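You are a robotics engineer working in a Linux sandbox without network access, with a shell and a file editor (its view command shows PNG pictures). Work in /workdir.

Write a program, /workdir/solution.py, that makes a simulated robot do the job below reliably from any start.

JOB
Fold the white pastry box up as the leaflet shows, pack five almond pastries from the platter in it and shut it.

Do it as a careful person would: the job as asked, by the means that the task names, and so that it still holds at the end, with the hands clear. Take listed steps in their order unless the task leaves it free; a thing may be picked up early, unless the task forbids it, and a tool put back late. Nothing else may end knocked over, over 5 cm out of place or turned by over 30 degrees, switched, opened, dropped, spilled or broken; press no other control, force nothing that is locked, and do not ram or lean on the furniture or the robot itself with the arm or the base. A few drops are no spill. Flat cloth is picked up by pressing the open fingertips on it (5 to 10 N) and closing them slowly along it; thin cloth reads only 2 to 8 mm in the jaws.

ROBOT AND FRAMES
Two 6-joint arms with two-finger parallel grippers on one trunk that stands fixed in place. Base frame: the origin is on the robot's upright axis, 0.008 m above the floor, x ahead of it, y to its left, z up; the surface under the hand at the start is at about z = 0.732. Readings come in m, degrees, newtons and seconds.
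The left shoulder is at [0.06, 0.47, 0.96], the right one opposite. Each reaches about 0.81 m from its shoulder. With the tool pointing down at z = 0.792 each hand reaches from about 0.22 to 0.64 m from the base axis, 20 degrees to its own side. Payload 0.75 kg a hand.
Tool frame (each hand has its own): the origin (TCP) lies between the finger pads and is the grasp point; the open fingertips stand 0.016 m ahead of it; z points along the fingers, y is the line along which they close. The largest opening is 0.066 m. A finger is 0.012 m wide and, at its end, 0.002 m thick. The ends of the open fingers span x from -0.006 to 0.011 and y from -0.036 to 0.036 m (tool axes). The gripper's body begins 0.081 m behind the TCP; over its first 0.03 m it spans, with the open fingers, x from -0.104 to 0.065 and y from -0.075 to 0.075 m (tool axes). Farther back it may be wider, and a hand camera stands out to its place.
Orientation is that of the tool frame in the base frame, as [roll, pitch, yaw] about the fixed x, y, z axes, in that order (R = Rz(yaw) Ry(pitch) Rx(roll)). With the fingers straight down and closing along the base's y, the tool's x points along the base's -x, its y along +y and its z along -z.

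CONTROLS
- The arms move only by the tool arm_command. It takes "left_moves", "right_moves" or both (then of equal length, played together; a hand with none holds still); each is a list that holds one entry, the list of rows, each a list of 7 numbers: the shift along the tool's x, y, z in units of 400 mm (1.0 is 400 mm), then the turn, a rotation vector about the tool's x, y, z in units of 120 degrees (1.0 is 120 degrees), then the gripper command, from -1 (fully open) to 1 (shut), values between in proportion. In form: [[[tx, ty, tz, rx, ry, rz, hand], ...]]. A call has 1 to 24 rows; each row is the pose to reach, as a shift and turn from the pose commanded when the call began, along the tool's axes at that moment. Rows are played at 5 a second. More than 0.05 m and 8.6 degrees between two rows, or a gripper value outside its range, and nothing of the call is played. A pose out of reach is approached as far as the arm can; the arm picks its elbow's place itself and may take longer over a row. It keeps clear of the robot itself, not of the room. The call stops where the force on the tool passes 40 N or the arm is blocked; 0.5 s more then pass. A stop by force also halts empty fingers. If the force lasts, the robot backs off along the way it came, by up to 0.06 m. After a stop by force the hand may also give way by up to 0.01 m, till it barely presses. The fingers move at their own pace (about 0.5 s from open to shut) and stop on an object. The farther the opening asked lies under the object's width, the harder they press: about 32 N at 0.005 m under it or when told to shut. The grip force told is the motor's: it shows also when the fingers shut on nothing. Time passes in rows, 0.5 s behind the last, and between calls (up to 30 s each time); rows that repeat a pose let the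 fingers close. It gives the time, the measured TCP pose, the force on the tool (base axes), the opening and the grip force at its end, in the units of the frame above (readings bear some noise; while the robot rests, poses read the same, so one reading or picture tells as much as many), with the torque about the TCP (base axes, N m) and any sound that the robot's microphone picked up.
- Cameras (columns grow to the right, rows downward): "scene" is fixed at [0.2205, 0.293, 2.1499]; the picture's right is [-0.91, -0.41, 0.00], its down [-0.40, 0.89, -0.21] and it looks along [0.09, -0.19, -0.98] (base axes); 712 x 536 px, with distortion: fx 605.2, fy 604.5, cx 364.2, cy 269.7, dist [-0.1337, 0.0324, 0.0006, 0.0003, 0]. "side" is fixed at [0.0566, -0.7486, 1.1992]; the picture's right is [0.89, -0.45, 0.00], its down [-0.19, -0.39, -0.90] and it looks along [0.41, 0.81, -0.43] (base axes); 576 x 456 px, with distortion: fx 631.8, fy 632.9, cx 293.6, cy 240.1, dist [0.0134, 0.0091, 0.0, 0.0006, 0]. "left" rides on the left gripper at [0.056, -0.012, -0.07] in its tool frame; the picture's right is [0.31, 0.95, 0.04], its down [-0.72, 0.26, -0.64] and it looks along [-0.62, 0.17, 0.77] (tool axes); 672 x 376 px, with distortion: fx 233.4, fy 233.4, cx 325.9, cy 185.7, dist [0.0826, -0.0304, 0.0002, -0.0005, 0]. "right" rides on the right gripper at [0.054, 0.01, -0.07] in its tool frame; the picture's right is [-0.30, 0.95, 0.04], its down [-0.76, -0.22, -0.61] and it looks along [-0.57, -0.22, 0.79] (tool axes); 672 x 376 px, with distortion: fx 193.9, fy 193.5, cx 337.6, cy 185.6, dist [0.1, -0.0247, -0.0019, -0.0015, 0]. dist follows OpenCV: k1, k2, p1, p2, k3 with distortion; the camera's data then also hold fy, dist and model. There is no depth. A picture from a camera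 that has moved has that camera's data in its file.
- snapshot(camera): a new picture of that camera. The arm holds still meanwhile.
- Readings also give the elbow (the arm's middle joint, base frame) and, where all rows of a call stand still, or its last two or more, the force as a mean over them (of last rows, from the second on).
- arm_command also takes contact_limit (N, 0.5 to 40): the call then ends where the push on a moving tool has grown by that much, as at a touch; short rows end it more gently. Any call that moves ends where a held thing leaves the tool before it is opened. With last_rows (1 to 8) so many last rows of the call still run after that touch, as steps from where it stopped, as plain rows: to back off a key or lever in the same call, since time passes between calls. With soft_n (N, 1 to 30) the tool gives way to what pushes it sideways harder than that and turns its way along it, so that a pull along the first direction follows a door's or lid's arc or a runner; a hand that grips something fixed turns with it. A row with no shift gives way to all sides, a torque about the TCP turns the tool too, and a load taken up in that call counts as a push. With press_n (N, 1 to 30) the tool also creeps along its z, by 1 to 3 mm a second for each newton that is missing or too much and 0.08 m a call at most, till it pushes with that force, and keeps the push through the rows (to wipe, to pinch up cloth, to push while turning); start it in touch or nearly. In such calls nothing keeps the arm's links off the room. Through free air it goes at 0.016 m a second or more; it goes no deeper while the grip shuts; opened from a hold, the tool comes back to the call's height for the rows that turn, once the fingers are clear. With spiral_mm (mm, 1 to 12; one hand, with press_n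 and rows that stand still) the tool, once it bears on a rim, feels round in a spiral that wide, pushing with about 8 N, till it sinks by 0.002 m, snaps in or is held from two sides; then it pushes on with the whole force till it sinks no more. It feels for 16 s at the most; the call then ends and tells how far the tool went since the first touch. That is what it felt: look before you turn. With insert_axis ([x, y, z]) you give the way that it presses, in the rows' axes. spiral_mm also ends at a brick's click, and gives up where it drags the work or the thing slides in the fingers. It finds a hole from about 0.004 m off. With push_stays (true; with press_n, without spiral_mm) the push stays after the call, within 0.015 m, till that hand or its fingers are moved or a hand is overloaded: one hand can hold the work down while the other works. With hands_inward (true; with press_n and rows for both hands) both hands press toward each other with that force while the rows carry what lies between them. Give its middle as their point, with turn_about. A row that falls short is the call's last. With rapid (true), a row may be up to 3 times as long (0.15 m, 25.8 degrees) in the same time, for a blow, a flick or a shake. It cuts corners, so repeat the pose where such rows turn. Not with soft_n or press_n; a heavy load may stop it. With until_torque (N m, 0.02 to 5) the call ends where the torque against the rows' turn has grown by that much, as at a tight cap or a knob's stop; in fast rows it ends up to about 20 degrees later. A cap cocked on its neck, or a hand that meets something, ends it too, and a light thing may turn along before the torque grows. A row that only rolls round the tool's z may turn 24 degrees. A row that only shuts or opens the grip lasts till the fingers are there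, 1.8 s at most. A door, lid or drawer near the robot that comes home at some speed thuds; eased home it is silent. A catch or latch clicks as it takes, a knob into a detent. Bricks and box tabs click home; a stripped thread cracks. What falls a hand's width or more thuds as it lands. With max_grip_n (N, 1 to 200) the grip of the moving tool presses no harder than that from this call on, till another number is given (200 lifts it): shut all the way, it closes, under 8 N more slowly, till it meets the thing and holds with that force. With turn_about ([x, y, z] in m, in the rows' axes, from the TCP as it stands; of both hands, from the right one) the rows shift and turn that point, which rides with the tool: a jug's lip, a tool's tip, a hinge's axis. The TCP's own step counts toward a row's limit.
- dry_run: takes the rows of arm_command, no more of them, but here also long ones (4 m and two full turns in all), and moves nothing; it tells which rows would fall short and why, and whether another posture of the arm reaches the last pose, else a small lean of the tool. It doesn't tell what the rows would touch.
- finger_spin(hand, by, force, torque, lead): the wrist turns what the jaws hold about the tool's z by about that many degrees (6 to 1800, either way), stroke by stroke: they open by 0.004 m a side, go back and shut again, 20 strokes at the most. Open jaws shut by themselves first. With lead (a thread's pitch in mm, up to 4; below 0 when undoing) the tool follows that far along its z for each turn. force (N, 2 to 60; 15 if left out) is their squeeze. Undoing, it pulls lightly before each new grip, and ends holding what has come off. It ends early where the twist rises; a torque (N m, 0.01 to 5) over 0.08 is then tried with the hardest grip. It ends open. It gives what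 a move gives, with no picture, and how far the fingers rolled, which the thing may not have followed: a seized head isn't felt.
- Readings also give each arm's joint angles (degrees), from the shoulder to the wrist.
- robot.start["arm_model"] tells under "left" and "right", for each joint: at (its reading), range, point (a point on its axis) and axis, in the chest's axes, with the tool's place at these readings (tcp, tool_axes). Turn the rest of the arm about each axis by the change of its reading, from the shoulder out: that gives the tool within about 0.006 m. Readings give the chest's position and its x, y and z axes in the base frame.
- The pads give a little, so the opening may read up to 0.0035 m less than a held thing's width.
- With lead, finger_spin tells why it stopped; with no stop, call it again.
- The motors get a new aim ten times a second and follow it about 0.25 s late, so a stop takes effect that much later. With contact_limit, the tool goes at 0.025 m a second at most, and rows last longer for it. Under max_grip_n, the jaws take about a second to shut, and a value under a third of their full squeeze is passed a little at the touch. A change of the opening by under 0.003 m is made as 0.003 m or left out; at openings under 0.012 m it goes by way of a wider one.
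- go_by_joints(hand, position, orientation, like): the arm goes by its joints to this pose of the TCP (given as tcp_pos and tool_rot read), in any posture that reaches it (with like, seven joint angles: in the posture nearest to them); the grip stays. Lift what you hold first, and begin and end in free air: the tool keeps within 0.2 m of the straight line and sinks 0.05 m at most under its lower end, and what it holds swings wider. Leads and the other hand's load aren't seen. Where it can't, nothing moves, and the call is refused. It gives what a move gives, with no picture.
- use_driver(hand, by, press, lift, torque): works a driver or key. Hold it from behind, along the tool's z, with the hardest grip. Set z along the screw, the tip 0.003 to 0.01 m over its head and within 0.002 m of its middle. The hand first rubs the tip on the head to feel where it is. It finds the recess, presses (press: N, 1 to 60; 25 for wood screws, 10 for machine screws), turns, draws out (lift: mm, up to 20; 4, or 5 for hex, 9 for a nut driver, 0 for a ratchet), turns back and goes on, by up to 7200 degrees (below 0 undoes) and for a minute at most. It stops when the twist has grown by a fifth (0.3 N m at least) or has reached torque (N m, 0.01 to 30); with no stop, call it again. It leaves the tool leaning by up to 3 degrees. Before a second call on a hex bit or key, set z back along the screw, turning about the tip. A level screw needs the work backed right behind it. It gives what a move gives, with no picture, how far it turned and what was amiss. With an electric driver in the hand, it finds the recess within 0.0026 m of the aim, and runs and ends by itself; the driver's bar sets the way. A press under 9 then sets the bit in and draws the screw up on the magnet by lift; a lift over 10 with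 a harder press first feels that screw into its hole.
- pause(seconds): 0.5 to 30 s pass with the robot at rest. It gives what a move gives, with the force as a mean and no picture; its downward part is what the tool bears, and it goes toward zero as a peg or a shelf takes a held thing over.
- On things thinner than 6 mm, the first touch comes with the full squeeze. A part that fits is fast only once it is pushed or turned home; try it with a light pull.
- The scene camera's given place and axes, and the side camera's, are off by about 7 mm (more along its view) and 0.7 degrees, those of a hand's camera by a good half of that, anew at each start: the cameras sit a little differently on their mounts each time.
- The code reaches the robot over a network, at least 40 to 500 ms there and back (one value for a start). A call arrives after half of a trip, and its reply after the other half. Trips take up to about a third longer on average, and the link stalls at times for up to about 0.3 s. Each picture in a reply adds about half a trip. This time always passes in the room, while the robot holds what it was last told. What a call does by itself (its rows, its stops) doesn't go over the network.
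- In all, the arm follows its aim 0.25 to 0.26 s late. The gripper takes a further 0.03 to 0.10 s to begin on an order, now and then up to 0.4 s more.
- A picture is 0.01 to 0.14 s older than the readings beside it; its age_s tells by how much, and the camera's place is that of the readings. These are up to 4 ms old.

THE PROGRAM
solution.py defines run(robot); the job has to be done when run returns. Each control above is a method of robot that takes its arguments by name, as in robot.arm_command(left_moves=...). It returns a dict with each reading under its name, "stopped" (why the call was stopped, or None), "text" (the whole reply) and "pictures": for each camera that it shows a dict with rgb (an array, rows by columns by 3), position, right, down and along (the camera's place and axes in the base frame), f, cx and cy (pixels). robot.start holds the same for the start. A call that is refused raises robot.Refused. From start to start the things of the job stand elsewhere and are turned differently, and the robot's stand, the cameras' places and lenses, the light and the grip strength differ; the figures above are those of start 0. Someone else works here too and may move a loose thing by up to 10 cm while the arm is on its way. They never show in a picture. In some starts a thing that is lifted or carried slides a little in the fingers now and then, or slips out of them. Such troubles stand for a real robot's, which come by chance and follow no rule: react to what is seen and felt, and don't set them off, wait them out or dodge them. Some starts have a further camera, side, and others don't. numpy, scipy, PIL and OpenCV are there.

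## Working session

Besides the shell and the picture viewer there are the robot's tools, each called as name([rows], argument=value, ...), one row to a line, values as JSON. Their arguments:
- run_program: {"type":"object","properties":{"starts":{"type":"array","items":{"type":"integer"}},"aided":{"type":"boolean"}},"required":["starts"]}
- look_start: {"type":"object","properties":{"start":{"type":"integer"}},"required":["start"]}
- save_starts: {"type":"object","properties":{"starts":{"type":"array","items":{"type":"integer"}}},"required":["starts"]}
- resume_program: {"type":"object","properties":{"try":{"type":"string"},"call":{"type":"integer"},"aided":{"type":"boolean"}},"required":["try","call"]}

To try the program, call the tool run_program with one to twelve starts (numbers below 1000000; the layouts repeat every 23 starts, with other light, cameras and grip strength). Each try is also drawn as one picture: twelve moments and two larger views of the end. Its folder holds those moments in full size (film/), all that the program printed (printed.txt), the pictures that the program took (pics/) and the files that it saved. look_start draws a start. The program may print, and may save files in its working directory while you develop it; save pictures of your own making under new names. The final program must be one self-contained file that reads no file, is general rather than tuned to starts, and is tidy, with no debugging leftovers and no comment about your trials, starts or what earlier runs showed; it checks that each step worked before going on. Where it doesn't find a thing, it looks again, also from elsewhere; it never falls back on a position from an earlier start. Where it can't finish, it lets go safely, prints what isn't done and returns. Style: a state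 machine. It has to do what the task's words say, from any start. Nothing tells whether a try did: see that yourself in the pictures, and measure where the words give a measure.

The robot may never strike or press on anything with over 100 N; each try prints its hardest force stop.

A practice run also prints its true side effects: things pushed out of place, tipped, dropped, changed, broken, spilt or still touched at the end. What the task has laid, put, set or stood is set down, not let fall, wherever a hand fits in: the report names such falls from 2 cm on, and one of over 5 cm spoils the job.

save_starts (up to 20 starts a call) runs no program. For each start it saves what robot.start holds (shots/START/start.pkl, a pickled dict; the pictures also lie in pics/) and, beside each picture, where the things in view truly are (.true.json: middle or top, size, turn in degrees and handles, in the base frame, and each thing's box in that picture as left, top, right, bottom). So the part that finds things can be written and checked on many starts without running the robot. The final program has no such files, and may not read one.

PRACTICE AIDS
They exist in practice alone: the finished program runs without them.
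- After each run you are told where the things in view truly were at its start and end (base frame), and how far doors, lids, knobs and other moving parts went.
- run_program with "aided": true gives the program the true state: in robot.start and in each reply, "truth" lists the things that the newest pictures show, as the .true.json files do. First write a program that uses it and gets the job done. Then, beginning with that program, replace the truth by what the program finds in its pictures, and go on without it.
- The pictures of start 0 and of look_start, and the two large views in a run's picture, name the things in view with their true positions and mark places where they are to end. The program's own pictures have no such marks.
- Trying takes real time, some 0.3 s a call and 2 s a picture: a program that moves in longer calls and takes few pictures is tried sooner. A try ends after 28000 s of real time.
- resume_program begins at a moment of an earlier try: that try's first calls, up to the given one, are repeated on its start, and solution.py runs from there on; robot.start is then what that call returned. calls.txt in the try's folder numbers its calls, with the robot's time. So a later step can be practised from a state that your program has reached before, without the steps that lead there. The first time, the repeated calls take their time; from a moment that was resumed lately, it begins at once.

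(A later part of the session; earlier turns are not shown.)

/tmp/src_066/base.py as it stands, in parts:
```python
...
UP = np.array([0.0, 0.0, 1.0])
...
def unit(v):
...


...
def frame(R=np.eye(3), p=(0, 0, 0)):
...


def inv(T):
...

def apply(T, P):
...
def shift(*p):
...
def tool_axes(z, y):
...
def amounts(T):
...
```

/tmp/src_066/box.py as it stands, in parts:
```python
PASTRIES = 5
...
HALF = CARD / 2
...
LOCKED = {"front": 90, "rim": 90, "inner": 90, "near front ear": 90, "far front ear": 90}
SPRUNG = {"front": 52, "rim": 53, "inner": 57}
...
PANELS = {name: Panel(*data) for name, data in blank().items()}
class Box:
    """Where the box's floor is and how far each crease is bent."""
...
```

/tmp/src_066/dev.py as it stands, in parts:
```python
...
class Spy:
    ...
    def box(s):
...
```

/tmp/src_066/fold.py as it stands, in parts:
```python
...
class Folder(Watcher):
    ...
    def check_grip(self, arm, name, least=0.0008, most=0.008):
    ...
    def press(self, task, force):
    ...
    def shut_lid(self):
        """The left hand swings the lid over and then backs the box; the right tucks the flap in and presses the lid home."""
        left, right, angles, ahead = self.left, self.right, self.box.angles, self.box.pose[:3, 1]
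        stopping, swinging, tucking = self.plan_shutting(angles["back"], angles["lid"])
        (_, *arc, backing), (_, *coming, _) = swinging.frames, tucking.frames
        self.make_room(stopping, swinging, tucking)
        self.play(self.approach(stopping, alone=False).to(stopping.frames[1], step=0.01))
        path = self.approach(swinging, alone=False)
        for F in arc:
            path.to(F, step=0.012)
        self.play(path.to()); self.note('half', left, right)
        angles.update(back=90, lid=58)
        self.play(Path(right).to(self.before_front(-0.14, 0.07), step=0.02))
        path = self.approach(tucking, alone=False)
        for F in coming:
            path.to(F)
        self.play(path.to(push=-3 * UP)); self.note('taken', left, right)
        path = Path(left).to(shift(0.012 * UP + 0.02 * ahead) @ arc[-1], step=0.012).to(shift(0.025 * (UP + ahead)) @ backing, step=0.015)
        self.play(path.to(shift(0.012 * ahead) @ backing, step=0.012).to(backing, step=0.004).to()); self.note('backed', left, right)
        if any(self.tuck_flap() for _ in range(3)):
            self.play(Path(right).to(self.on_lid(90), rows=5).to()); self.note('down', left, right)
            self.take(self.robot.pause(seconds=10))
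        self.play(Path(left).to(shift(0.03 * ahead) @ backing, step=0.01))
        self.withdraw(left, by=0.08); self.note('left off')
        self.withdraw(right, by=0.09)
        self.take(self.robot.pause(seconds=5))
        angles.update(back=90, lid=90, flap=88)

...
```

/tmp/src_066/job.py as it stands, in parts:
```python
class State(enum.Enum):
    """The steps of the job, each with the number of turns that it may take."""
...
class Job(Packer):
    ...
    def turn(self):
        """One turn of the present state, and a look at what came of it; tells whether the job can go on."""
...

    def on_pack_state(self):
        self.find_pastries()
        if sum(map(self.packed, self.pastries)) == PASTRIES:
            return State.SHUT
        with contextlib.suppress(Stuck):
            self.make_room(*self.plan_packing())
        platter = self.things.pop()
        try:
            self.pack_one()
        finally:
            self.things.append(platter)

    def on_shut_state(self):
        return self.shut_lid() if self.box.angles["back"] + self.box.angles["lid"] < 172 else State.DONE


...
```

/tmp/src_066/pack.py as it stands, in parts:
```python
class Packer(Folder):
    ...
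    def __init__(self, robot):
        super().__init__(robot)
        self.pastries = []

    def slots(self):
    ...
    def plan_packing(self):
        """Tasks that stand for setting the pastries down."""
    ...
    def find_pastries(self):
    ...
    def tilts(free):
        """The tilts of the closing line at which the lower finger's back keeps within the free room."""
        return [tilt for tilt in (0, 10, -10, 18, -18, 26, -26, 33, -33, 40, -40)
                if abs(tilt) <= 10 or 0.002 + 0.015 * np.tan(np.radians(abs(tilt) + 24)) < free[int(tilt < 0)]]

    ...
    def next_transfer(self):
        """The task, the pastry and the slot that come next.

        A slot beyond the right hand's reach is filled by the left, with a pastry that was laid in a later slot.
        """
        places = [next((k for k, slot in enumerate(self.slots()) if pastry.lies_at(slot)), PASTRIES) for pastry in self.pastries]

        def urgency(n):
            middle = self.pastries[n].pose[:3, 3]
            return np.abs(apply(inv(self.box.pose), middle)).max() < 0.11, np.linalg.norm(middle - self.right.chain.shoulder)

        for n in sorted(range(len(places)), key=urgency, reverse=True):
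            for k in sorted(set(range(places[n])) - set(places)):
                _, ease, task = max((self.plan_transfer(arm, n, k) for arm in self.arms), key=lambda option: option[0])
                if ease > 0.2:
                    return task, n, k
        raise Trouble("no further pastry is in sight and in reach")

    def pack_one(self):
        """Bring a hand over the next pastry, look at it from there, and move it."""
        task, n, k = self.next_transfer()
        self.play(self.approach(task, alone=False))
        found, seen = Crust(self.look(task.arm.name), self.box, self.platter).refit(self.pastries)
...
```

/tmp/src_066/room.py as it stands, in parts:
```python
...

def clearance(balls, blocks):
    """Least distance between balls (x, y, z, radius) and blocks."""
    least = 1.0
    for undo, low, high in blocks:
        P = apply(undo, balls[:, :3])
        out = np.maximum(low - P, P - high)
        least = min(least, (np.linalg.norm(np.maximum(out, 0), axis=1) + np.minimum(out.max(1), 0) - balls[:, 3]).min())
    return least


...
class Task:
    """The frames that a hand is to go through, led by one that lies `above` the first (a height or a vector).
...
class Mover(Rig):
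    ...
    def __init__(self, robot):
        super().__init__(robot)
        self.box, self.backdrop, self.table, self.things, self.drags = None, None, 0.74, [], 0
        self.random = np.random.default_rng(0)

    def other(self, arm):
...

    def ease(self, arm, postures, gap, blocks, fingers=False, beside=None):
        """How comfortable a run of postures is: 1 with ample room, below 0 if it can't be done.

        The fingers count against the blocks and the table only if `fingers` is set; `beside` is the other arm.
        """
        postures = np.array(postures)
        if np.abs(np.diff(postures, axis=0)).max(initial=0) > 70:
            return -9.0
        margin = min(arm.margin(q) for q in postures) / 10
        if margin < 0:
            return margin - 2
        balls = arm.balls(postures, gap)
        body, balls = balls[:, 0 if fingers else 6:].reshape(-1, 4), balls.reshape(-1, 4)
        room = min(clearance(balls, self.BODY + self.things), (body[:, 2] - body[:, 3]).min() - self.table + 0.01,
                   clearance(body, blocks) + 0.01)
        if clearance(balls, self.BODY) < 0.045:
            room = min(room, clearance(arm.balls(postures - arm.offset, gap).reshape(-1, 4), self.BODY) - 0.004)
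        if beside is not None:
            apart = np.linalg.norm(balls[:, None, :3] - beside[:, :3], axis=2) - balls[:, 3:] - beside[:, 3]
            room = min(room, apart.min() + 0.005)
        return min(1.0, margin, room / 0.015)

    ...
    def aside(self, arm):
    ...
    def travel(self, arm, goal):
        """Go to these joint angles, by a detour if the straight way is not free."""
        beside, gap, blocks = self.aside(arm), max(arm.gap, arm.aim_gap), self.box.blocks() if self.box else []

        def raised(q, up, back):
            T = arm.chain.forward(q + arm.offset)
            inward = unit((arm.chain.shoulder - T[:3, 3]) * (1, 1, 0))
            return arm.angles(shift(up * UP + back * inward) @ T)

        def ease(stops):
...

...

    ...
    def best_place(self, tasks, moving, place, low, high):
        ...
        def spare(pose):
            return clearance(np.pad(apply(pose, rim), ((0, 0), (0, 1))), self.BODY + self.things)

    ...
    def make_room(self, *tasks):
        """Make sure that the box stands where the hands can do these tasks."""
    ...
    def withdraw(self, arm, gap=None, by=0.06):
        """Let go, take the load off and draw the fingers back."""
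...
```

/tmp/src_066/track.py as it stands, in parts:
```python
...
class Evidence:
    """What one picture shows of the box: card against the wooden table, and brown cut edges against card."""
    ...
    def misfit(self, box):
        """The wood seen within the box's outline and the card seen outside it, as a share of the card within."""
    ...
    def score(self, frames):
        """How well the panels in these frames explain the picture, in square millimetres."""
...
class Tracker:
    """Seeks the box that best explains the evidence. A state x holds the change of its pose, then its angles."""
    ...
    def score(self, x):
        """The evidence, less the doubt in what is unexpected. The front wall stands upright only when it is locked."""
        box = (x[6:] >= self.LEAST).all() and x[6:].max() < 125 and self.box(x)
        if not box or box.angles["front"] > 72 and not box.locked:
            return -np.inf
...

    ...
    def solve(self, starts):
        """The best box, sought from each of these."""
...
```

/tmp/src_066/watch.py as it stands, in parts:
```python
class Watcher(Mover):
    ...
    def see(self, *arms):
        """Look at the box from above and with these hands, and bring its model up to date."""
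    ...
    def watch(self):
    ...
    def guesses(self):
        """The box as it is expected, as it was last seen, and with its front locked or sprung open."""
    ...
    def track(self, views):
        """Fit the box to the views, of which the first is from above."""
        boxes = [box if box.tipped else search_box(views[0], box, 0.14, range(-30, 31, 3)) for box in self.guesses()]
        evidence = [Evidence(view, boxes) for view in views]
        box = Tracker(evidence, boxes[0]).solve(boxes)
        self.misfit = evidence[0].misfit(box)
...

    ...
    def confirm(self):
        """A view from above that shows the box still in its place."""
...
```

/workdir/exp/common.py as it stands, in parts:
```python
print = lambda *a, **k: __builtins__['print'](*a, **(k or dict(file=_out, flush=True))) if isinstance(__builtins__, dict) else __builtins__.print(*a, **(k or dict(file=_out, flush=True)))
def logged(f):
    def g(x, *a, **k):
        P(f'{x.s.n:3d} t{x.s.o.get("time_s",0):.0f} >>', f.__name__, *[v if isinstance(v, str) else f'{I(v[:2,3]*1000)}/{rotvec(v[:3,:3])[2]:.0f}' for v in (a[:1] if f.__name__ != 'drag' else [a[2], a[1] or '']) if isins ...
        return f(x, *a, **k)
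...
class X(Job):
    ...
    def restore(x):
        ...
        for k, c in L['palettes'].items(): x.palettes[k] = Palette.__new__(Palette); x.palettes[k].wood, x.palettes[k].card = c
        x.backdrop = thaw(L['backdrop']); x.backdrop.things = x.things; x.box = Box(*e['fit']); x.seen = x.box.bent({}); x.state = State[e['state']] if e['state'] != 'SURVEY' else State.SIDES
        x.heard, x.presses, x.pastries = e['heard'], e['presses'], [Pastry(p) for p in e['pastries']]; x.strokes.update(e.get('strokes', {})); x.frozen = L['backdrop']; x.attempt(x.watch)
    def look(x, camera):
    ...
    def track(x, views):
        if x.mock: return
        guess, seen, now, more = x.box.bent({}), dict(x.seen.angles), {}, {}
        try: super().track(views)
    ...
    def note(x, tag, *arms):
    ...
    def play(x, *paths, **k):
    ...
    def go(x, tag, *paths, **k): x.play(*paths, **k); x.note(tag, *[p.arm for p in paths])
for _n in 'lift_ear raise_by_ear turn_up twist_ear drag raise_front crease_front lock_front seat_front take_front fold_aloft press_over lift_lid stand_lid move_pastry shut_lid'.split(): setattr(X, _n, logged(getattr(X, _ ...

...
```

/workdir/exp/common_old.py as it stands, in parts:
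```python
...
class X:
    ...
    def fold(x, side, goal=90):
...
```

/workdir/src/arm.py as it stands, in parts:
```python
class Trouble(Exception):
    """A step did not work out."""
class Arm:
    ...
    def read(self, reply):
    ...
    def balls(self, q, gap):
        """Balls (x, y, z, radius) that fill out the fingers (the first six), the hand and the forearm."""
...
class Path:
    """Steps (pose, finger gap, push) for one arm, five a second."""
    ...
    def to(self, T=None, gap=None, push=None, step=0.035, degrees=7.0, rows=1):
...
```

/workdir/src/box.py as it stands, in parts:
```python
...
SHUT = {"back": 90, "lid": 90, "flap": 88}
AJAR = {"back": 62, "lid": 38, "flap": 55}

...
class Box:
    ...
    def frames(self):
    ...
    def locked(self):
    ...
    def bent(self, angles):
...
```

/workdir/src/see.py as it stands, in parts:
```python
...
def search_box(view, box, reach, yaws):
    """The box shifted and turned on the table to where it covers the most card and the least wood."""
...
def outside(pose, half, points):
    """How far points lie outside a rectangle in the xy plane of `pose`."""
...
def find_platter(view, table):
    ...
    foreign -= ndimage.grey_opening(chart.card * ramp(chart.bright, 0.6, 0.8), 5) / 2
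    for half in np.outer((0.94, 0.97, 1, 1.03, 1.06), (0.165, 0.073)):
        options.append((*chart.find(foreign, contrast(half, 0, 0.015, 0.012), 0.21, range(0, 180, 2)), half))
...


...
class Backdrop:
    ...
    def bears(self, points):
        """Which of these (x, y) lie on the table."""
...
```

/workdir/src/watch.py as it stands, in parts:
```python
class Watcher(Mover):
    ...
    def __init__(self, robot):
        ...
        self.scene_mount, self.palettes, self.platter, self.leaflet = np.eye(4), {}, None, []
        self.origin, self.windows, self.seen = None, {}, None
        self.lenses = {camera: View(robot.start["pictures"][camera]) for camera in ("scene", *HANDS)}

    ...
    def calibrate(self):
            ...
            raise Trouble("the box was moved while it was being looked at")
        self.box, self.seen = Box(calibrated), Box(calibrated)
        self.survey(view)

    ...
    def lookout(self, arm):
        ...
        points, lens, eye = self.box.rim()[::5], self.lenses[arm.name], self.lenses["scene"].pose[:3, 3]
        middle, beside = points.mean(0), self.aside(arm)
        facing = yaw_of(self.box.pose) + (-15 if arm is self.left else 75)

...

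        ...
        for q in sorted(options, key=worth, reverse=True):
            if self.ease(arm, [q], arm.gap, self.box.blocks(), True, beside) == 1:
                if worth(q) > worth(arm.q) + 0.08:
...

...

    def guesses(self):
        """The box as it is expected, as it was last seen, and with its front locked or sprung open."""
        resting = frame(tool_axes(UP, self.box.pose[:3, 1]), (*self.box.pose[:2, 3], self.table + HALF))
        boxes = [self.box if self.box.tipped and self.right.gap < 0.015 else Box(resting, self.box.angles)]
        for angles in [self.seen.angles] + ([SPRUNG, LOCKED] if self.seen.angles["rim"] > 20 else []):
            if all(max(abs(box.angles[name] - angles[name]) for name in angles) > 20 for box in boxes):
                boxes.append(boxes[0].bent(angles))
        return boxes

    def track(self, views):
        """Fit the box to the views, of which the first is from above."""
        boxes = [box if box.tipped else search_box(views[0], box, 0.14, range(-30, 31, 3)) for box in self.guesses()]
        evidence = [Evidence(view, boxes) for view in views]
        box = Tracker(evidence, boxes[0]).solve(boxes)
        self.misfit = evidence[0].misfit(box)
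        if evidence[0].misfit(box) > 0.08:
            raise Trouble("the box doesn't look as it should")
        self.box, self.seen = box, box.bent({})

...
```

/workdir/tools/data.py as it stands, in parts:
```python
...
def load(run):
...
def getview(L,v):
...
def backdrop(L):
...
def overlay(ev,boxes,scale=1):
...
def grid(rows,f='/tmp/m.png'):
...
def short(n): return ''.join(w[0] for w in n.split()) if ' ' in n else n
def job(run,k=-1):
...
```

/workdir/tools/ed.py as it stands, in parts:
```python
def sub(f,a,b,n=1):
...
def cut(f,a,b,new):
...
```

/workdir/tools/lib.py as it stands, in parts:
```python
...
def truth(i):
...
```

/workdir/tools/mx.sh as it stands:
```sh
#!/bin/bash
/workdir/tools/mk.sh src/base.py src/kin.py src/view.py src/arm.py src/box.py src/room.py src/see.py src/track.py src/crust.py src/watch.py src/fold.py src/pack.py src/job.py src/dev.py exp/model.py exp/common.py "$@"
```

```bash
cd /workdir; cat tools/lib.py | head -30; ls shots; cat > /tmp/a.py <<'E'
exec(open('/workdir/tools/data.py').read())
for d in sorted(glob.glob('/workdir/shots/*'),key=lambda d:int(os.path.basename(d))):
    T=[]
    for f in glob.glob(d+'/pics/*scene*.true.json')+glob.glob(d+'/*scene*.true.json'): T+=json.load(open(f))
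    ps=[t for t in T if t['name']=='almond pastry']; 
    if not ps: continue
    out=[]
    for t in sorted(ps,key=lambda t:-np.hypot(t['centre'][0]-.06,t['centre'][1]+.47))[:2]:
        v=np.array(t['centre'][:2])-(.06,-.47); out.append(f"{np.hypot(*v):.3f}/{abs((np.degrees(np.arctan2(v[1],v[0]))-t['yaw']+90)%180-90):.0f}")
    print(os.path.basename(d),len(ps),*out,end=' | ')
E
OMP_NUM_THREADS=1 python3 /tmp/a.py; echo; for f in runs/066_start*/out.txt; do awk '/ slot /{s=$0; sub(/.*tilt/,"",s); h=$4} / grip /{g=$0; sub(/.* g/,"",g); printf "%s%s %s; ", substr(h,1,1), s, g}' $f | tr -s ' '; echo; done
```

```text
import pickle,sys,os
for f in ['base','kin','view','arm','box','room','see','track','crust','watch','fold','pack','job']: exec(open(f'/workdir/src/{f}.py').read())
np.set_printoptions(precision=4, suppress=True, linewidth=160)
def start(i): return pickle.load(open(f'/workdir/shots/{i}/start.pkl','rb'))
def chains(s): return {h:Chain(s['arm_model'][h],frame(np.array(s['chest axes']).T,s['chest position'])) for h in HANDS}
def readT(o,h): return frame(Rotation.from_euler('xyz', o[h + '_tool_rot'], degrees=True).as_matrix(), o[h + '_tcp_pos']) @ shift(0, 0, TIP)
def readq(o,h): return np.array(o[h+'_joint angles'])[Chain.USED]
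import json,glob
def truth(i):
    T={}
    for f in sorted(glob.glob(f'/workdir/shots/{i}/pics/*.true.json')):
        d=json.load(open(f)); d=d if isinstance(d,list) else d['things']
        for t in d: T[(t['name'],tuple(t.get('centre',t.get('top',[0]))))]=t
    return list(T.values())
BOXES=pickle.load(open('/workdir/tools/boxes.pkl','rb'))
0
1
10
11
2
3
4
5
6
7
8
9

r [-33. -33.] 0/21 ; r [-40. -40.] 0/7 ; r [-26. -26.] 26/4 ; r [0. 0.] 28/4 ; r [0. 0.] 29/4 ; r [0. 0.] 28/4 ; 
r [-10. -26.] rbe=90 30/2 ; r [ 0. 18.] 30/3 ; r [0. 0.] 30/3 ; r [0. 0.] 30/2 ; r [0. 0.] 29/3 ; 
r [-18. -26.] 27/4 ; r [ 0. -10.] 26/4 ; r [0. 0.] 26/4 ; r [0. 0.] 27/4 ; r [0. 0.] B368,65,733 5/0 bw=40 24/5 ; 
r [-26. -26.] 29/3 ; r [-10. -10.] 30/4 ; r [0. 0.] 28/4 ; r [0. 0.] 28/5 ; r [0. 0.] 29/4 ; 
r [-33. -40.] rbe=90 30/2 ; r [ 0. -10.] 31/3 ; r [0. 0.] 32/2 ; r [0. 0.] 32/3 ; r [0. 0.] 32/2 ; 
l [10. 10.] rbe=89 29/4 ; r [ 0. 18.] 30/3 ; r [0. 0.] 28/4 ; r [0. 0.] 28/3 ; r [0. 0.] 27/4 ; 
r [ 0. 26.] rbe=90 30/4 ; r [0. 0.] 31/4 ; r [0. 0.] 30/4 ; r [0. 0.] 30/4 ; r [0. 0.] 30/4 ; 
r [ 0. 26.] rbe=90 27/4 ; r [ 0. -10.] 28/3 ; r [0. 0.] 28/3 ; r [0. 0.] 27/4 ; r [0. 0.] 27/4 ; Traceback (most recent call last):
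  File "/tmp/a.py", line 5, in <module>
    ps=[t for t in T if t['name']=='almond pastry'];
                        ~^^^^^^^^
TypeError: string indices must be integers, not 'str'
```

```bash
cd /workdir; cat > /tmp/a.py <<'E'
exec(open('/workdir/tools/data.py').read())
def rep(tag,T):
    ps={tuple(t['centre']):t for t in T if t['name']=='almond pastry'}.values(); out=[]
    for t in sorted(ps,key=lambda t:-np.hypot(t['centre'][0]-.06,t['centre'][1]+.47))[:1]:
        for sh in ((.06,-.47),(.06,.47)):
            v=np.array(t['centre'][:2])-sh; out.append(f"{np.hypot(*v):.3f}/{abs((np.degrees(np.arctan2(v[1],v[0]))-t['yaw']+90)%180-90):.0f}")
    pl=[t for t in T if 'tray' in t['name'] or 'platter' in t['name']]
    print(tag,len(ps),*out,pl and (pl[0]['centre'],pl[0]['yaw'],pl[0]['size']))
for i in range(12): rep(i,truth(i))
for r in ('066_start23','066_start24','066_start27','066_start28'):
    L=load(r); e=[e for e in L['log'] if e['kind']=='hover'][0]; e0=[e for e in L['log'] if e['kind']=='pastries'][0]; rep(r,e['views'][0][3]+e0['views'][0][3])
E
OMP_NUM_THREADS=1 python3 /tmp/a.py
```

```text
0 5 0.619/89 0.872/13 ([0.496, -0.267, 0.736], 110.0, [0.153, 0.34, 0.009])
1 5 0.663/68 0.711/18 []
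2 5 0.608/60 0.756/27 ([0.49, -0.202, 0.745], 145.0, [0.152, 0.335, 0.011])
3 5 0.610/45 0.833/56 ([0.467, -0.145, 0.74], 84.0, [0.14, 0.316, 0.01])
4 5 0.663/54 0.916/55 []
5 5 0.545/53 0.662/48 ([0.445, -0.207, 0.755], 4.0, [0.141, 0.324, 0.01])
6 5 0.598/30 0.899/75 []
7 5 0.690/33 0.887/75 []
8 5 0.603/41 0.827/58 ([0.459, -0.155, 0.752], 86.0, [0.14, 0.325, 0.009])
9 5 0.569/88 0.822/5 []
10 5 0.569/56 0.921/50 ([0.477, -0.264, 0.747], -106.0, [0.142, 0.321, 0.011])
11 5 0.698/90 0.751/9 ([0.516, -0.138, 0.737], -52.0, [0.147, 0.343, 0.01])
066_start23 5 0.619/90 0.910/17 ([0.507, -0.292, 0.736], 103.0, [0.153, 0.34, 0.009])
066_start24 5 0.662/68 0.711/18 ([0.493, -0.162, 0.755], -35.0, [0.159, 0.362, 0.01])
066_start27 5 0.663/54 0.916/55 ([0.549, -0.153, 0.736], -112.0, [0.151, 0.345, 0.01])
066_start28 5 0.545/53 0.662/48 ([0.445, -0.207, 0.755], 4.0, [0.141, 0.324, 0.01])
```

```bash
cd /workdir; cat > /tmp/a.py <<'E'
exec(open('/workdir/tools/data.py').read())
L=load('066_start11')
ims=[cv2.imread(L['file'][c]) for c in (638,661)]
grid([ims])
E
OMP_NUM_THREADS=1 python3 /tmp/a.py
```

```text
(no output)
```

View /tmp/m.png

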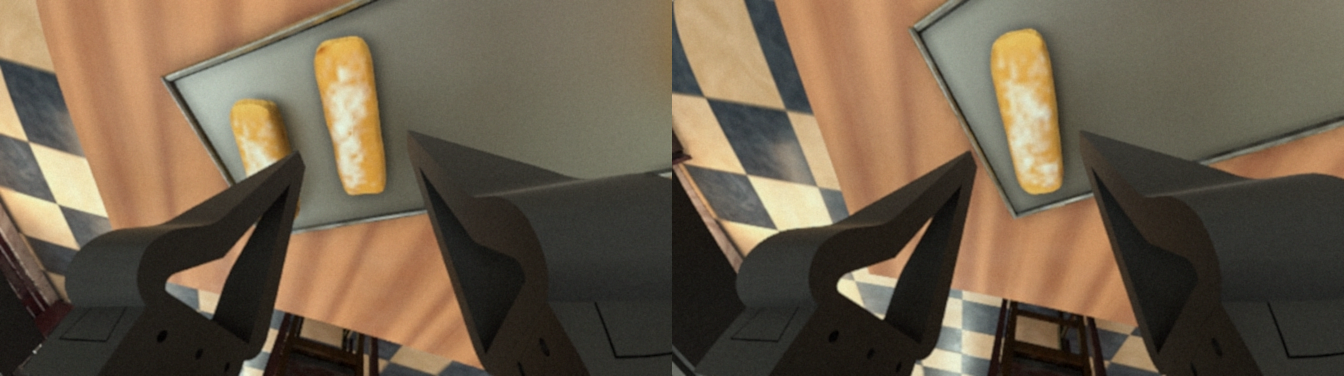

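```bash
cd /workdir; cat > /tmp/e.py <<'E'
exec(open('/workdir/tools/ed.py').read())
sub('src/see.py','np.outer((0.94, 0.97, 1, 1.03, 1.06), (0.165, 0.073))','np.outer(np.linspace(0.91, 1.12, 8), (0.165, 0.073))')
sub('src/pack.py','        self.pastries = []\n','        self.pastries, self.pulled = [], np.zeros(3)\n')
sub('src/pack.py','(0, 10, -10, 18, -18, 26, -26, 33, -33, 40, -40)','(0, 10, -10, 18, -18, 26, -26)')
sub('src/pack.py','''"""The task, the pastry and the slot that come next.
''','''"""The task, the pastry and the slot that come next, or None.
''')
sub('src/pack.py','''        raise Trouble("no further pastry is in sight and in reach")

    def pack_one(self):
        """Bring a hand over the next pastry, look at it from there, and move it."""
        task, n, k = self.next_transfer()
''','''
    def pull_platter(self):
        """Draw the platter nearer, because what is left on it lies out of reach."""
        pose, half = self.platter
        if not any(outside(pose, half, pastry.pose[:3, 3]) < 0 for pastry in self.pastries) or np.linalg.norm(self.pulled) > 0.1:
            raise Trouble("no further pastry is in sight and in reach")
        points = apply(pose, [(*half * xy, 0) for xy in itertools.product(np.linspace(-1, 1, 25), repeat=2)])
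        for swing in (0, 20, -20, 40, -40):
            move = 0.04 * turn(UP, swing) @ unit((self.right.chain.shoulder - pose[:3, 3]) * (1, 1, 0))
            if self.backdrop.bears((points + move)[:, :2]).mean() > 0.85 and clearance(specks(points + move), self.box.blocks()) > 0.005:
                return self.move_platter(move)
        raise Trouble("there is no room to draw the platter nearer")

    def move_platter(self, move):
        """Pinch the platter's rim where that is nearest to the right shoulder, and slide it."""
        arm, (pose, half) = self.right, self.platter
        way = apply(inv(pose), arm.chain.shoulder)[:2] / half
        across = np.eye(3)[np.abs(way).argmax()]
        point = way / np.abs(way).max() * (half - np.where(across[:2], 0.002, 0.025))
        F = pose @ frame(tool_axes(-UP, across), (*point, -0.002))
        self.press(Task(arm, [F, shift(move) @ F], 0.036, 30), 3); self.note('rim', arm)
        self.play(Path(arm).to(gap=0, rows=5).to()); self.note('pinched', arm)
        self.check_grip(arm, "platter's rim", most=0.014)
        self.play(Path(arm).to(shift(move) @ F, step=0.005).to()); self.note('slid', arm)
        self.pulled = self.pulled + move
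        self.withdraw(arm, 0.024)

    def pack_one(self):
        """Bring a hand over the next pastry, look at it from there, and move it."""
        transfer = self.next_transfer()
        if transfer is None:
            return self.pull_platter()
        task, n, k = transfer
''')
sub('src/room.py','''def clearance(balls''','''def specks(points):
    """Points as balls of no size."""
    return np.pad(points, ((0, 0), (0, 1)))


def clearance(balls''')
sub('src/room.py','clearance(np.pad(apply(pose, rim), ((0, 0), (0, 1))), self.BODY','clearance(specks(apply(pose, rim)), self.BODY')
cut('src/job.py','    def on_pack_state','    def on_shut_state','''    def on_pack_state(self):
        self.find_pastries()
        full = sum(map(self.packed, self.pastries)) == PASTRIES
        if full and not self.pulled.any():
            return State.SHUT
        with contextlib.suppress(Stuck):
            self.make_room(*self.plan_packing())
        platter = self.things.pop()
        try:
            self.move_platter(-self.pulled) if full else self.pack_one()
        finally:
            self.things.append(platter)

''')
# guesses and travel
cut('src/watch.py','    def guesses(self):','    def track(self','')
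sub('src/room.py','''    def ease(self, arm, postures''','''    def guesses(self):
        """The box as it is expected, as it was last seen, and as the fold in hand may have left it."""
        resting = frame(tool_axes(UP, self.box.pose[:3, 1]), (*self.box.pose[:2, 3], self.table + HALF))
        boxes = [self.box if self.box.tipped and self.right.gap < 0.015 else Box(resting, self.box.angles)]
        locking, shutting = self.seen["rim"] > 20 > self.seen["back"], self.box.angles["back"] > 80
        for angles in [self.seen] + locking * [SPRUNG, LOCKED] + shutting * [AJAR]:
            if all(max(abs(box.angles[name] - angles[name]) for name in angles) > 20 for box in boxes):
                boxes.append(boxes[0].bent(angles))
        return boxes

    def doubts(self):
        """Blocks where the box's panels may be, other than expected."""
        return [block for box in self.guesses()[1:] for block in box.blocks()]

    def ease(self, arm, postures''')
sub('src/room.py','''        beside, gap, blocks = self.aside(arm), max(arm.gap, arm.aim_gap), self.box.blocks() if self.box else []
''','''        beside, gap = self.aside(arm), max(arm.gap, arm.aim_gap)
        ends = np.vstack(arm.balls([arm.q, goal], gap))
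        blocks = self.box.blocks() + [block for block in self.doubts() if clearance(ends, [block]) > 0.005] if self.box else []
''')
sub('src/room.py','''        self.random = np.random.default_rng(0)
''','''        self.seen, self.random = dict.fromkeys(PANELS, 0.0), np.random.default_rng(0)
''')
sub('src/watch.py','self.origin, self.windows, self.seen = None, {}, None','self.origin, self.windows = None, {}')
sub('src/watch.py','self.box, self.seen = Box(calibrated), Box(calibrated)','self.box = Box(calibrated)')
sub('src/watch.py','self.box, self.seen = box, box.bent({})','self.box, self.seen = box, dict(box.angles)')
sub('src/watch.py','''        middle, beside = points.mean(0), self.aside(arm)
''','''        middle, beside, blocks = points.mean(0), self.aside(arm), self.box.blocks() + self.doubts()
''')
sub('src/watch.py','if self.ease(arm, [q], arm.gap, self.box.blocks(), True, beside) == 1:','if self.ease(arm, [q], arm.gap, blocks, True, beside) == 1:')
sub('src/fold.py','angles.update(back=90, lid=90, flap=88)','angles.update(SHUT)')
sub('exp/common.py','x.seen = x.box.bent({})','x.seen = dict(x.box.angles)')
sub('exp/common.py','dict(x.seen.angles)','dict(x.seen)')
sub('exp/common.py','stand_lid move_pastry','stand_lid move_platter move_pastry')
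sub('exp/common.py',"for v in (a[:1] if f.__name__ != 'drag' else [a[2], a[1] or '']) if isinstance(v, (str, np.ndarray))]","for v in (a[:1] if f.__name__ != 'drag' else [a[2], a[1] or '']) if isinstance(v, str) or isinstance(v, np.ndarray) and v.ndim == 2]")
E
python3 /tmp/e.py; grep -n "seen" src/*.py tools/*.py exp/*.py | grep -v "state.py" | grep -E "\.seen" | cut -c1-160; cat tools/evaltrack.py; cat tools/rs.py
```

```text
src/room.py:77:        self.seen, self.random = dict.fromkeys(PANELS, 0.0), np.random.default_rng(0)
src/room.py:86:        locking, shutting = self.seen["rim"] > 20 > self.seen["back"], self.box.angles["back"] > 80
src/room.py:87:        for angles in [self.seen] + locking * [SPRUNG, LOCKED] + shutting * [AJAR]:
src/watch.py:203:        self.box, self.seen = box, dict(box.angles)
exp/common.py:28:        x.backdrop = thaw(L['backdrop']); x.backdrop.things = x.things; x.box = Box(*e['fit']); x.seen = dict(x.box.angles); x.state = State[e[
exp/common.py:47:        guess, seen, now, more = x.box.bent({}), dict(x.seen), {}, {}
exec(open('/workdir/tools/data.py').read()); import time
for run in sys.argv[1].split(','):
  L=load(run); rows=[]; prev=Box(*L['log'][0]['box']); errs=[]; t=time.time()
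  ks=eval(sys.argv[2]) if len(sys.argv)>2 else [k for k,e in enumerate(L['log']) if e['views'] and e['last']!='pastries' and (not e['last'].startswith('drag') or k%4==0)]
  for k in ks:
    e=L['log'][k]; views=[getview(L,v) for v in e['views']]; g=Box(*e['guess']); tr=Box(*e['box']); tipped=g.pose[2,1]>.05; old=L['log'][k-1]['box'][1]
    if len(sys.argv)>2: prev=Box(g.pose,old)
    g.angles={n:(prev.angles[n] if a==old[n] else a) for n,a in g.angles.items()}
    if not tipped: g=search_box(views[0],g,0.13,range(-24,25,3))
    ev=[Evidence(v,g) for v in views]
    b=Tracker(ev,g).solve(prev.angles,*[g.angles|dict(front=52,rim=55,inner=57)]*int(g.angles['rim']>20)); prev=b
    d=amounts(inv(tr.pose)@b.pose); errs.append(d[2:5])
    bad=[f"{short(n)}={b.angles[n]:.0f}/{tr.angles[n]:.0f}" for n in PANELS if abs(b.angles[n]-tr.angles[n])>(10 if n in('rim','inner') else 4.5) and n in e['fresh']]
    if bad or np.abs(d[2:5]-np.median(errs,0)).max()>2 or len(sys.argv)>2: print(k,e['last'][:22],d.round(1)[0 if tipped else 2:5],round(sum(v.score(b.frames())-v.score(tr.frames()) for v in ev)),*bad,flush=True)
    rows.append([overlay(v,[b]) for v in ev])
  print(run,'n',len(ks),'median',np.median(errs,0).round(1),'sd',np.std(errs,0).round(1),'s each',round((time.time()-t)/len(ks),1))
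grid(rows[:3])
"""rs.py RUN:CALL ... -> exp/state.py (embedded states for resume_program); prints the call to resume at (last look at or before CALL)"""
import sys,pickle,zlib,base64
out=[]
for a in sys.argv[1:]:
    run,call=a.split(':'); run=run.replace('_','_start') if 'start' not in run else run
    L=pickle.load(open(f'/workdir/runs/{run}/log.pkl','rb')); e=[e for e in L.pop('log') if e['call']<=int(call) and e['kind'] in('track','calib')][-1]
    c=L['frozen'][2]['chart'][2]; [c.pop(k) for k in list(c) if getattr(c[k],'size',0)>5000]
    L.update(entry=e,time=e['time'],backdrop=L.pop('frozen')); out.append(L); print(run,e['call'],e['state'])
open('/workdir/exp/state.py','w').write('STATES = %r\n'%base64.b64encode(zlib.compress(pickle.dumps(out))).decode())
```

```bash
cd /workdir; cat > tools/evaltrack.py <<'E'
"""evaltrack.py RUN_K[:CALL,CALL|:STATE] ...: repeat logged track/confirm with the present src; prints differences"""
exec(open('/workdir/tools/data.py').read())
for a in sys.argv[1:]:
  run,_,sel=a.partition(':'); j,L=job(run.replace('_','_start')); n=0
  for e in L['log']:
    if e['kind'] not in('track','confirm') or sel and not (str(e['call']) in sel.split(',') or e['state'] in sel): continue
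    views=[getview(L,v) for v in e['views']]; j.box=Box(*e['guess']); j.right.gap=e['gap']; n+=1; ok=''
    try:
        if e['kind']=='track': j.seen=e['seen']; j.track(views)
        else: j.look=lambda c:views[0]; j.confirm()
    except Trouble as t: ok=str(t)
    old=Box(*e['fit']); d=amounts(inv(old.pose)@j.box.pose)[2:5]; bad=[f"{short(k)}={j.box.angles[k]:.0f}/{old.angles[k]:.0f}" for k in PANELS if abs(j.box.angles[k]-old.angles[k])>(12 if k in('rim','inner') else 5)]
    if ok or bad or np.abs(d).max()>2 or sel[:1].isdigit(): print(run,e['call'],e['kind'],d.round(1),*bad,ok,e['kind']=='track' and f"m{j.misfit:.3f}/{e['misfit']:.3f}",flush=True)
  print(run,n)
E
(OMP_NUM_THREADS=1 python3 tools/evaltrack.py 066_3:PACKSHUT 066_24:SHUT 066_27:SHUT > /tmp/o1 2>&1 &  OMP_NUM_THREADS=1 python3 tools/evaltrack.py 066_2:PACK 066_8:PACKSHUT > /tmp/o2 2>&1; wait); cat /tmp/o1 /tmp/o2
```

```text
Traceback (most recent call last):
  File "/workdir/tools/evaltrack.py", line 9, in <module>
    if e['kind']=='track': j.seen=e['seen']; j.track(views)
                                             ~~~~~~~^^^^^^^
  File "<string>", line 197, in track
  File "<string>", line 87, in guesses
TypeError: can't multiply sequence by non-int of type 'numpy.bool'
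Traceback (most recent call last):
  File "/workdir/tools/evaltrack.py", line 9, in <module>
    if e['kind']=='track': j.seen=e['seen']; j.track(views)
                                             ~~~~~~~^^^^^^^
  File "<string>", line 197, in track
  File "<string>", line 87, in guesses
TypeError: can't multiply sequence by non-int of type 'numpy.bool'
```

```bash
cd /workdir; cat > /tmp/e.py <<'E'
exec(open('/workdir/tools/ed.py').read())
sub('src/room.py','''        locking, shutting = self.seen["rim"] > 20 > self.seen["back"], self.box.angles["back"] > 80
        for angles in [self.seen] + locking * [SPRUNG, LOCKED] + shutting * [AJAR]:
''','''        others = [AJAR] if self.box.angles["back"] > 80 else [SPRUNG, LOCKED] if self.seen["rim"] > 20 > self.seen["back"] else []
        for angles in [self.seen, *others]:
''')
E
python3 /tmp/e.py; (OMP_NUM_THREADS=1 python3 tools/evaltrack.py 066_3:PACKSHUT 066_24:SHUT 066_27:SHUT > /tmp/o1 2>&1 &  OMP_NUM_THREADS=1 python3 tools/evaltrack.py 066_2:PACK 066_8:PACKSHUT > /tmp/o2 2>&1; wait); cat /tmp/o1 /tmp/o2
```

```text
066_3 650 track [-1.2  0.8 13.9] back=41/33 flap=54/62 nw=92/97 fbe=92/45 fw=95/85  m0.021/0.066
066_3 670 confirm [0. 0. 0.] the box has been moved False
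066_3 677 track [0.  0.5 0. ] lid=7/13  m0.018/0.021
066_3 834 track [0. 0. 0.] the box doesn't look as it should m0.357/0.382
066_3 843 track [-0.8 -2.1 -0.3] inner=27/62 ns=92/98  m0.070/0.070
066_3 858 track [-1.1  2.7 19.8] front=57/90 rim=48/90 inner=62/90 flap=37/43 the box doesn't look as it should m0.100/0.039
066_3 894 track [0.4 0.2 1.5] flap=61/88  m0.019/0.017
066_3 43
066_24 626 track [0.  0.  1.5] front=66/90 flap=88/70 nfe=97/90 ffe=98/90  m0.035/0.033
066_24 2
066_27 2
066_2 608 confirm [0. 0. 0.] the box has been moved False
066_2 614 track [-0.2 -0.3 -0. ] flap=31/47 nw=82/91  m0.024/0.023
066_2 617 confirm [0. 0. 0.] the box has been moved False
066_2 623 track [-8.3 16.2 15.3] back=27/39 flap=41/47 fw=79/88  m0.020/0.095
066_2 31
066_8 653 confirm [0. 0. 0.] the box has been moved False
066_8 708 track [ 0.2 -0.4 -1.5] nbe=83/88  m0.017/0.023
066_8 749 track [ 0.4  0.3 -0. ] nw=94/0  m0.021/0.020
066_8 30
```

```bash
cd /workdir; cat > /tmp/e.py <<'E'
exec(open('/workdir/tools/ed.py').read())
sub('src/track.py','''"""The evidence, less the doubt in what is unexpected. The front wall stands upright only when it is locked."""''','''"""The evidence, less the doubt in what is unexpected. The front is locked once it stands upright or the lid is raised."""''')
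sub('src/track.py','''if not box or box.angles["front"] > 72 and not box.locked:''','''if not box or not box.locked and (box.angles["front"] > 72 or box.angles["back"] > 20):''')
E
python3 /tmp/e.py; cat > /tmp/a.py <<'E'
exec(open('/workdir/tools/data.py').read())
j,L=job('066_start3'); e=[e for e in L['log'] if e['call']==834][0]
views=[getview(L,v) for v in e['views']]; j.box=Box(*e['guess']); j.right.gap=e['gap']; j.seen=e['seen']
gs=j.guesses(); bs=[search_box(views[0],b,0.14,range(-30,31,3)) for b in gs]
ev=[Evidence(v,bs+gs) for v in views]
for g,b in zip(gs,bs): print(b.angles['back'],b.angles['lid'],amounts(inv(g.pose)@b.pose)[2:5].round(), [round(v.score(b.frames())) for v in ev],[round(v.score(g.frames())) for v in ev])
T=Tracker(ev,gs[0]); 
b1=T.solve(bs); b2=T.solve(gs)
for b in (b1,b2): print(b.angles['back'],b.angles['lid'],amounts(inv(gs[0].pose)@b.pose)[2:5].round(),[round(v.score(b.frames())) for v in ev],ev[0].misfit(b))
grid([[overlay(v,[b2,b1],.8) for v in ev]])
E
OMP_NUM_THREADS=1 python3 /tmp/a.py
```

```text
90 58 [ 0.  0. 70.] [14832, 8346, 9578] [5084, 9388, 10393]
26.1 10.499999999999998 [   3.    5. -135.] [13615, 16449, 24897] [-8741, 28990, 32604]
62 38 [ 0.  0. 45.] [17856, 24851, 22564] [8512, 18212, 30832]
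26.8 16.45 [   5.   14. -113.] [18960, 24783, 30321] 0.28842026686572736
31.5 48.75 [ 0. -2. -4.] [23999, 30526, 33618] 0.03994803507632348
```

View /tmp/m.png

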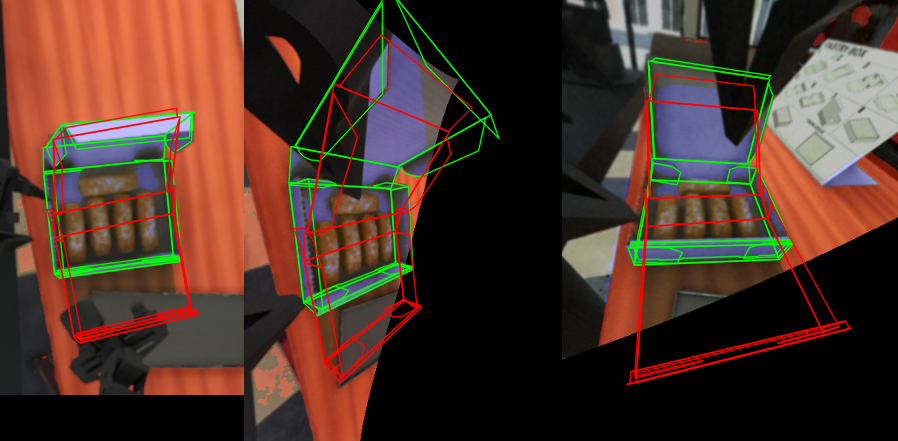

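```bash
cd /workdir; cat > /tmp/e.py <<'E'
exec(open('/workdir/tools/ed.py').read())
sub('src/watch.py','''        evidence = [Evidence(view, boxes) for view in views]
''','''        boxes += [guess for guess, box in zip(self.guesses(), boxes) if np.linalg.norm((guess.pose - box.pose)[:, 3]) > 0.012]
        evidence = [Evidence(view, boxes) for view in views]
''')
sub('src/box.py','AJAR = {"back": 62, "lid": 38, "flap": 55}','AJAR = {"back": 50, "lid": 38, "flap": 55}')
E
python3 /tmp/e.py; (OMP_NUM_THREADS=1 python3 tools/evaltrack.py 066_3:650,677,834,894 066_24:SHUT 066_23:PACK > /tmp/o1 2>&1 &  OMP_NUM_THREADS=1 python3 tools/evaltrack.py 066_2:557,614,623 066_8:PACKSHUT 064_2:SHUT > /tmp/o2 2>&1; wait); cat /tmp/o1 /tmp/o2 | tail -30; python3 tools/rs.py 066_11:680 066_2:583; tools/mx.sh exp/state.py exp/all.py
```

```text
066_3 650 track [-1.1  0.5 11.9] back=39/33 flap=55/62 fbe=89/45 fw=94/85  m0.015/0.066
066_3 677 track [ 0.  -1.5 -1.5] lid=6/13  m0.022/0.021
066_3 834 track [ 0.4 -0.7 -0.5] back=38/90 lid=42/58 flap=88/48 ns=98/90  m0.042/0.382
066_3 894 track [-0.1 -0.5  2. ] flap=43/88  m0.020/0.017
066_3 4
066_24 2
066_23 26
066_2 557 track [0.2 1.6 0.1]  m0.015/0.019
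066_2 614 track [-0.2 -0.3 -0. ] flap=31/47 nw=82/91  m0.024/0.023
066_2 623 track [-8.3 15.9 13.8] back=28/39 flap=40/47 fw=80/88  m0.014/0.095
066_2 3
066_8 653 confirm [0. 0. 0.] the box has been moved False
066_8 708 track [ 0.2 -0.4 -1.5] nbe=83/88  m0.017/0.023
066_8 749 track [ 0.   1.5 -0.5] nw=94/0  m0.019/0.020
066_8 30
064_2 681 track [  2.9  -4.1 -15.1] back=45/90 lid=49/90 flap=84/46  m0.037/0.171
064_2 690 track [   4.8    1.6 -140.2] back=33/90 lid=37/90 flap=54/46  m0.018/0.936
064_2 699 track [   0.1   -2.2 -137.9] back=27/90 lid=42/90 flap=34/46 nbe=77/87 fbe=79/87  m0.030/0.590
064_2 6
066_start11 678 PACK
066_start2 582 PACK
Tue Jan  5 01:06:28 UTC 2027
```

resume_program(try="066_start11", call=678, aided=true)

```text
start 11: the program ran to its end; ended at 2311 s after 176 calls; force stops 0; side effects: none; picture: runs/067_start11/film.png
truly, at the start (base frame, m): white pastry box middle [0.401, 0.173, 0.734], turned 5.0 degrees; almond pastry middle [0.469, -0.163, 0.748], turned 123.0 degrees; white pastry box inside top [0.401, 0.175, 0.735], turned 5.0 degrees; almond pastry middle [0.42, -0.216, 0.748], turned 115.0 degrees; almond pastry middle [0.611, -0.041, 0.748], turned 128.0 degrees; almond pastry middle [0.574, -0.099, 0.748], turned -45.0 degrees; almond pastry middle [0.514, -0.125, 0.748], turned 137.0 degrees; white pastry box front wall middle [0.411, 0.058, 0.734], turned to -0.0 degrees (shut 90.0, open 0.0); white pastry box left front ear middle [0.276, 0.045, 0.734], turned to -0.0 degrees (shut 90.0, open 0.0); white pastry box wall top middle [0.414, 0.03, 0.734], turned to -0.0 degrees (shut 90.0, open 0.0); white pastry box inner wall middle [0.416, 0.003, 0.734], turned to -0.0 degrees (shut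 90.0, open 0.0); white pastry box left side middle [0.265, 0.162, 0.734], turned to 0.0 degrees (shut 90.0, open 0.0); white pastry box right front ear middle [0.547, 0.068, 0.734], turned to -0.0 degrees (shut 90.0, open 0.0); platter middle [0.516, -0.138, 0.737], turned -52.0 degrees; white pastry box back wall middle [0.391, 0.289, 0.734], turned to -0.0 degrees (shut 90.0, open 0.0); white pastry box left back ear middle [0.255, 0.277, 0.734], turned to 0.0 degrees (shut 90.0, open 0.0)
truly, at the end (base frame, m): white pastry box middle [0.382, 0.066, 0.736], turned 6.0 degrees; almond pastry middle [0.374, 0.123, 0.748], turned 6.0 degrees; white pastry box inside top [0.382, 0.067, 0.738], turned 6.0 degrees; almond pastry middle [0.452, 0.063, 0.75], turned -85.0 degrees; almond pastry middle [0.41, 0.046, 0.75], turned 94.0 degrees; almond pastry middle [0.361, 0.043, 0.75], turned 99.0 degrees; almond pastry middle [0.319, 0.043, 0.75], turned -84.0 degrees
truly, parts that move: white pastry box front wall turns from 90 (shut) to 0 (open) degrees: -0 at the start, -0.8 to 90.6 on the way, 89.4 at the end; white pastry box left front ear turns from 90 (shut) to 0 (open) degrees: -0 at the start, -73 to 150.1 on the way, 89.6 at the end; white pastry box wall top turns from 90 (shut) to 0 (open) degrees: -0 at the start, -0.1 to 104.9 on the way, 88.1 at the end; white pastry box inner wall turns from 90 (shut) to 0 (open) degrees: -0 at the start, -0 to 109.8 on the way, 91.1 at the end; white pastry box left side turns from 90 (shut) to 0 (open) degrees: 0 at the start, 0 to 160.6 on the way, 91.1 at the end; white pastry box right front ear turns from 90 (shut) to 0 (open) degrees: -0 at the start, -38.5 to 2.6 on the way, -0.1 at the end; white pastry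 box back wall turns from 90 (shut) to 0 (open) degrees: -0 at the start, -7.3 to 1.6 on the way, 1.6 at the end; white pastry box left back ear turns from 90 (shut) to 0 (open) degrees: 0 at the start, -73.4 to 147.5 on the way, 86.7 at the end
```

resume_program(try="066_start2", call=582, aided=true)

```text
start 2: the program ran to its end; ended at 2897 s after 685 calls; force stops 0; side effects: none; picture: runs/068_start2/film.png
truly, at the start (base frame, m): white pastry box middle [0.411, 0.2, 0.741], turned 0.0 degrees; almond pastry middle [0.442, -0.242, 0.756], turned -24.0 degrees; white pastry box inside top [0.411, 0.201, 0.743], turned 0.0 degrees; almond pastry middle [0.414, -0.311, 0.756], turned 137.0 degrees; almond pastry middle [0.486, -0.195, 0.756], turned -28.0 degrees; almond pastry middle [0.548, -0.107, 0.756], turned -23.0 degrees; almond pastry middle [0.532, -0.158, 0.756], turned 157.0 degrees; white pastry box left front ear middle [0.274, 0.083, 0.741], turned to -0.0 degrees (shut 90.0, open 0.0); white pastry box front wall middle [0.41, 0.083, 0.741], turned to -0.0 degrees (shut 90.0, open 0.0); white pastry box wall top middle [0.41, 0.055, 0.741], turned to -0.0 degrees (shut 90.0, open 0.0); white pastry box left side middle [0.275, 0.201, 0.741], turned to 0.0 degrees (shut 90.0, open 0.0); white pastry box inner wall middle [0.41, 0.028, 0.741], turned to -0.0 degrees (shut 90.0, open 0.0); platter middle [0.49, -0.202, 0.745], turned 145.0 degrees; white pastry box left back ear middle [0.276, 0.316, 0.741], turned to 0.0 degrees (shut 90.0, open 0.0); white pastry box back wall middle [0.412, 0.316, 0.741], turned to -0.0 degrees (shut 90.0, open 0.0); white pastry box right front ear middle [0.546, 0.081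, 0.741], turned to -0.0 degrees (shut 90.0, open 0.0)
truly, at the end (base frame, m): white pastry box middle [0.332, -0.095, 0.751], turned 7.0 degrees; almond pastry middle [0.335, -0.033, 0.758], turned 8.0 degrees; white pastry box inside top [0.331, -0.093, 0.752], turned 7.0 degrees; almond pastry middle [0.364, -0.224, 0.751], turned -124.0 degrees; almond pastry middle [0.332, -0.236, 0.77], turned 80.0 degrees; almond pastry middle [0.279, -0.23, 0.751], turned -34.0 degrees; almond pastry middle [0.416, -0.312, 0.756], turned 137.0 degrees
truly, parts that move: white pastry box left front ear turns from 90 (shut) to 0 (open) degrees: -0 at the start, -70 to 149.6 on the way, 89.6 at the end; white pastry box front wall turns from 90 (shut) to 0 (open) degrees: -0 at the start, -0.4 to 90.5 on the way, 89.4 at the end; white pastry box wall top turns from 90 (shut) to 0 (open) degrees: -0 at the start, -0.1 to 110.2 on the way, 92.5 at the end; white pastry box left side turns from 90 (shut) to 0 (open) degrees: 0 at the start, -0.1 to 159.7 on the way, 91.6 at the end; white pastry box inner wall turns from 90 (shut) to 0 (open) degrees: -0 at the start, -0 to 109 on the way, 86.6 at the end; white pastry box left back ear turns from 90 (shut) to 0 (open) degrees: 0 at the start, -70.3 to 150.4 on the way, 88.8 at the end; white pastry box back wall turns from 90 (shut) to 0 (open) degrees: -0 at the start, -3.6 to 90.5 on the way, 13.2 at the end; white pastry box right front ear turns from 90 (shut) to 0 (open) degrees: -0 at the start, -75.1 to 142.2 on the way, 89.6 at the end
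```

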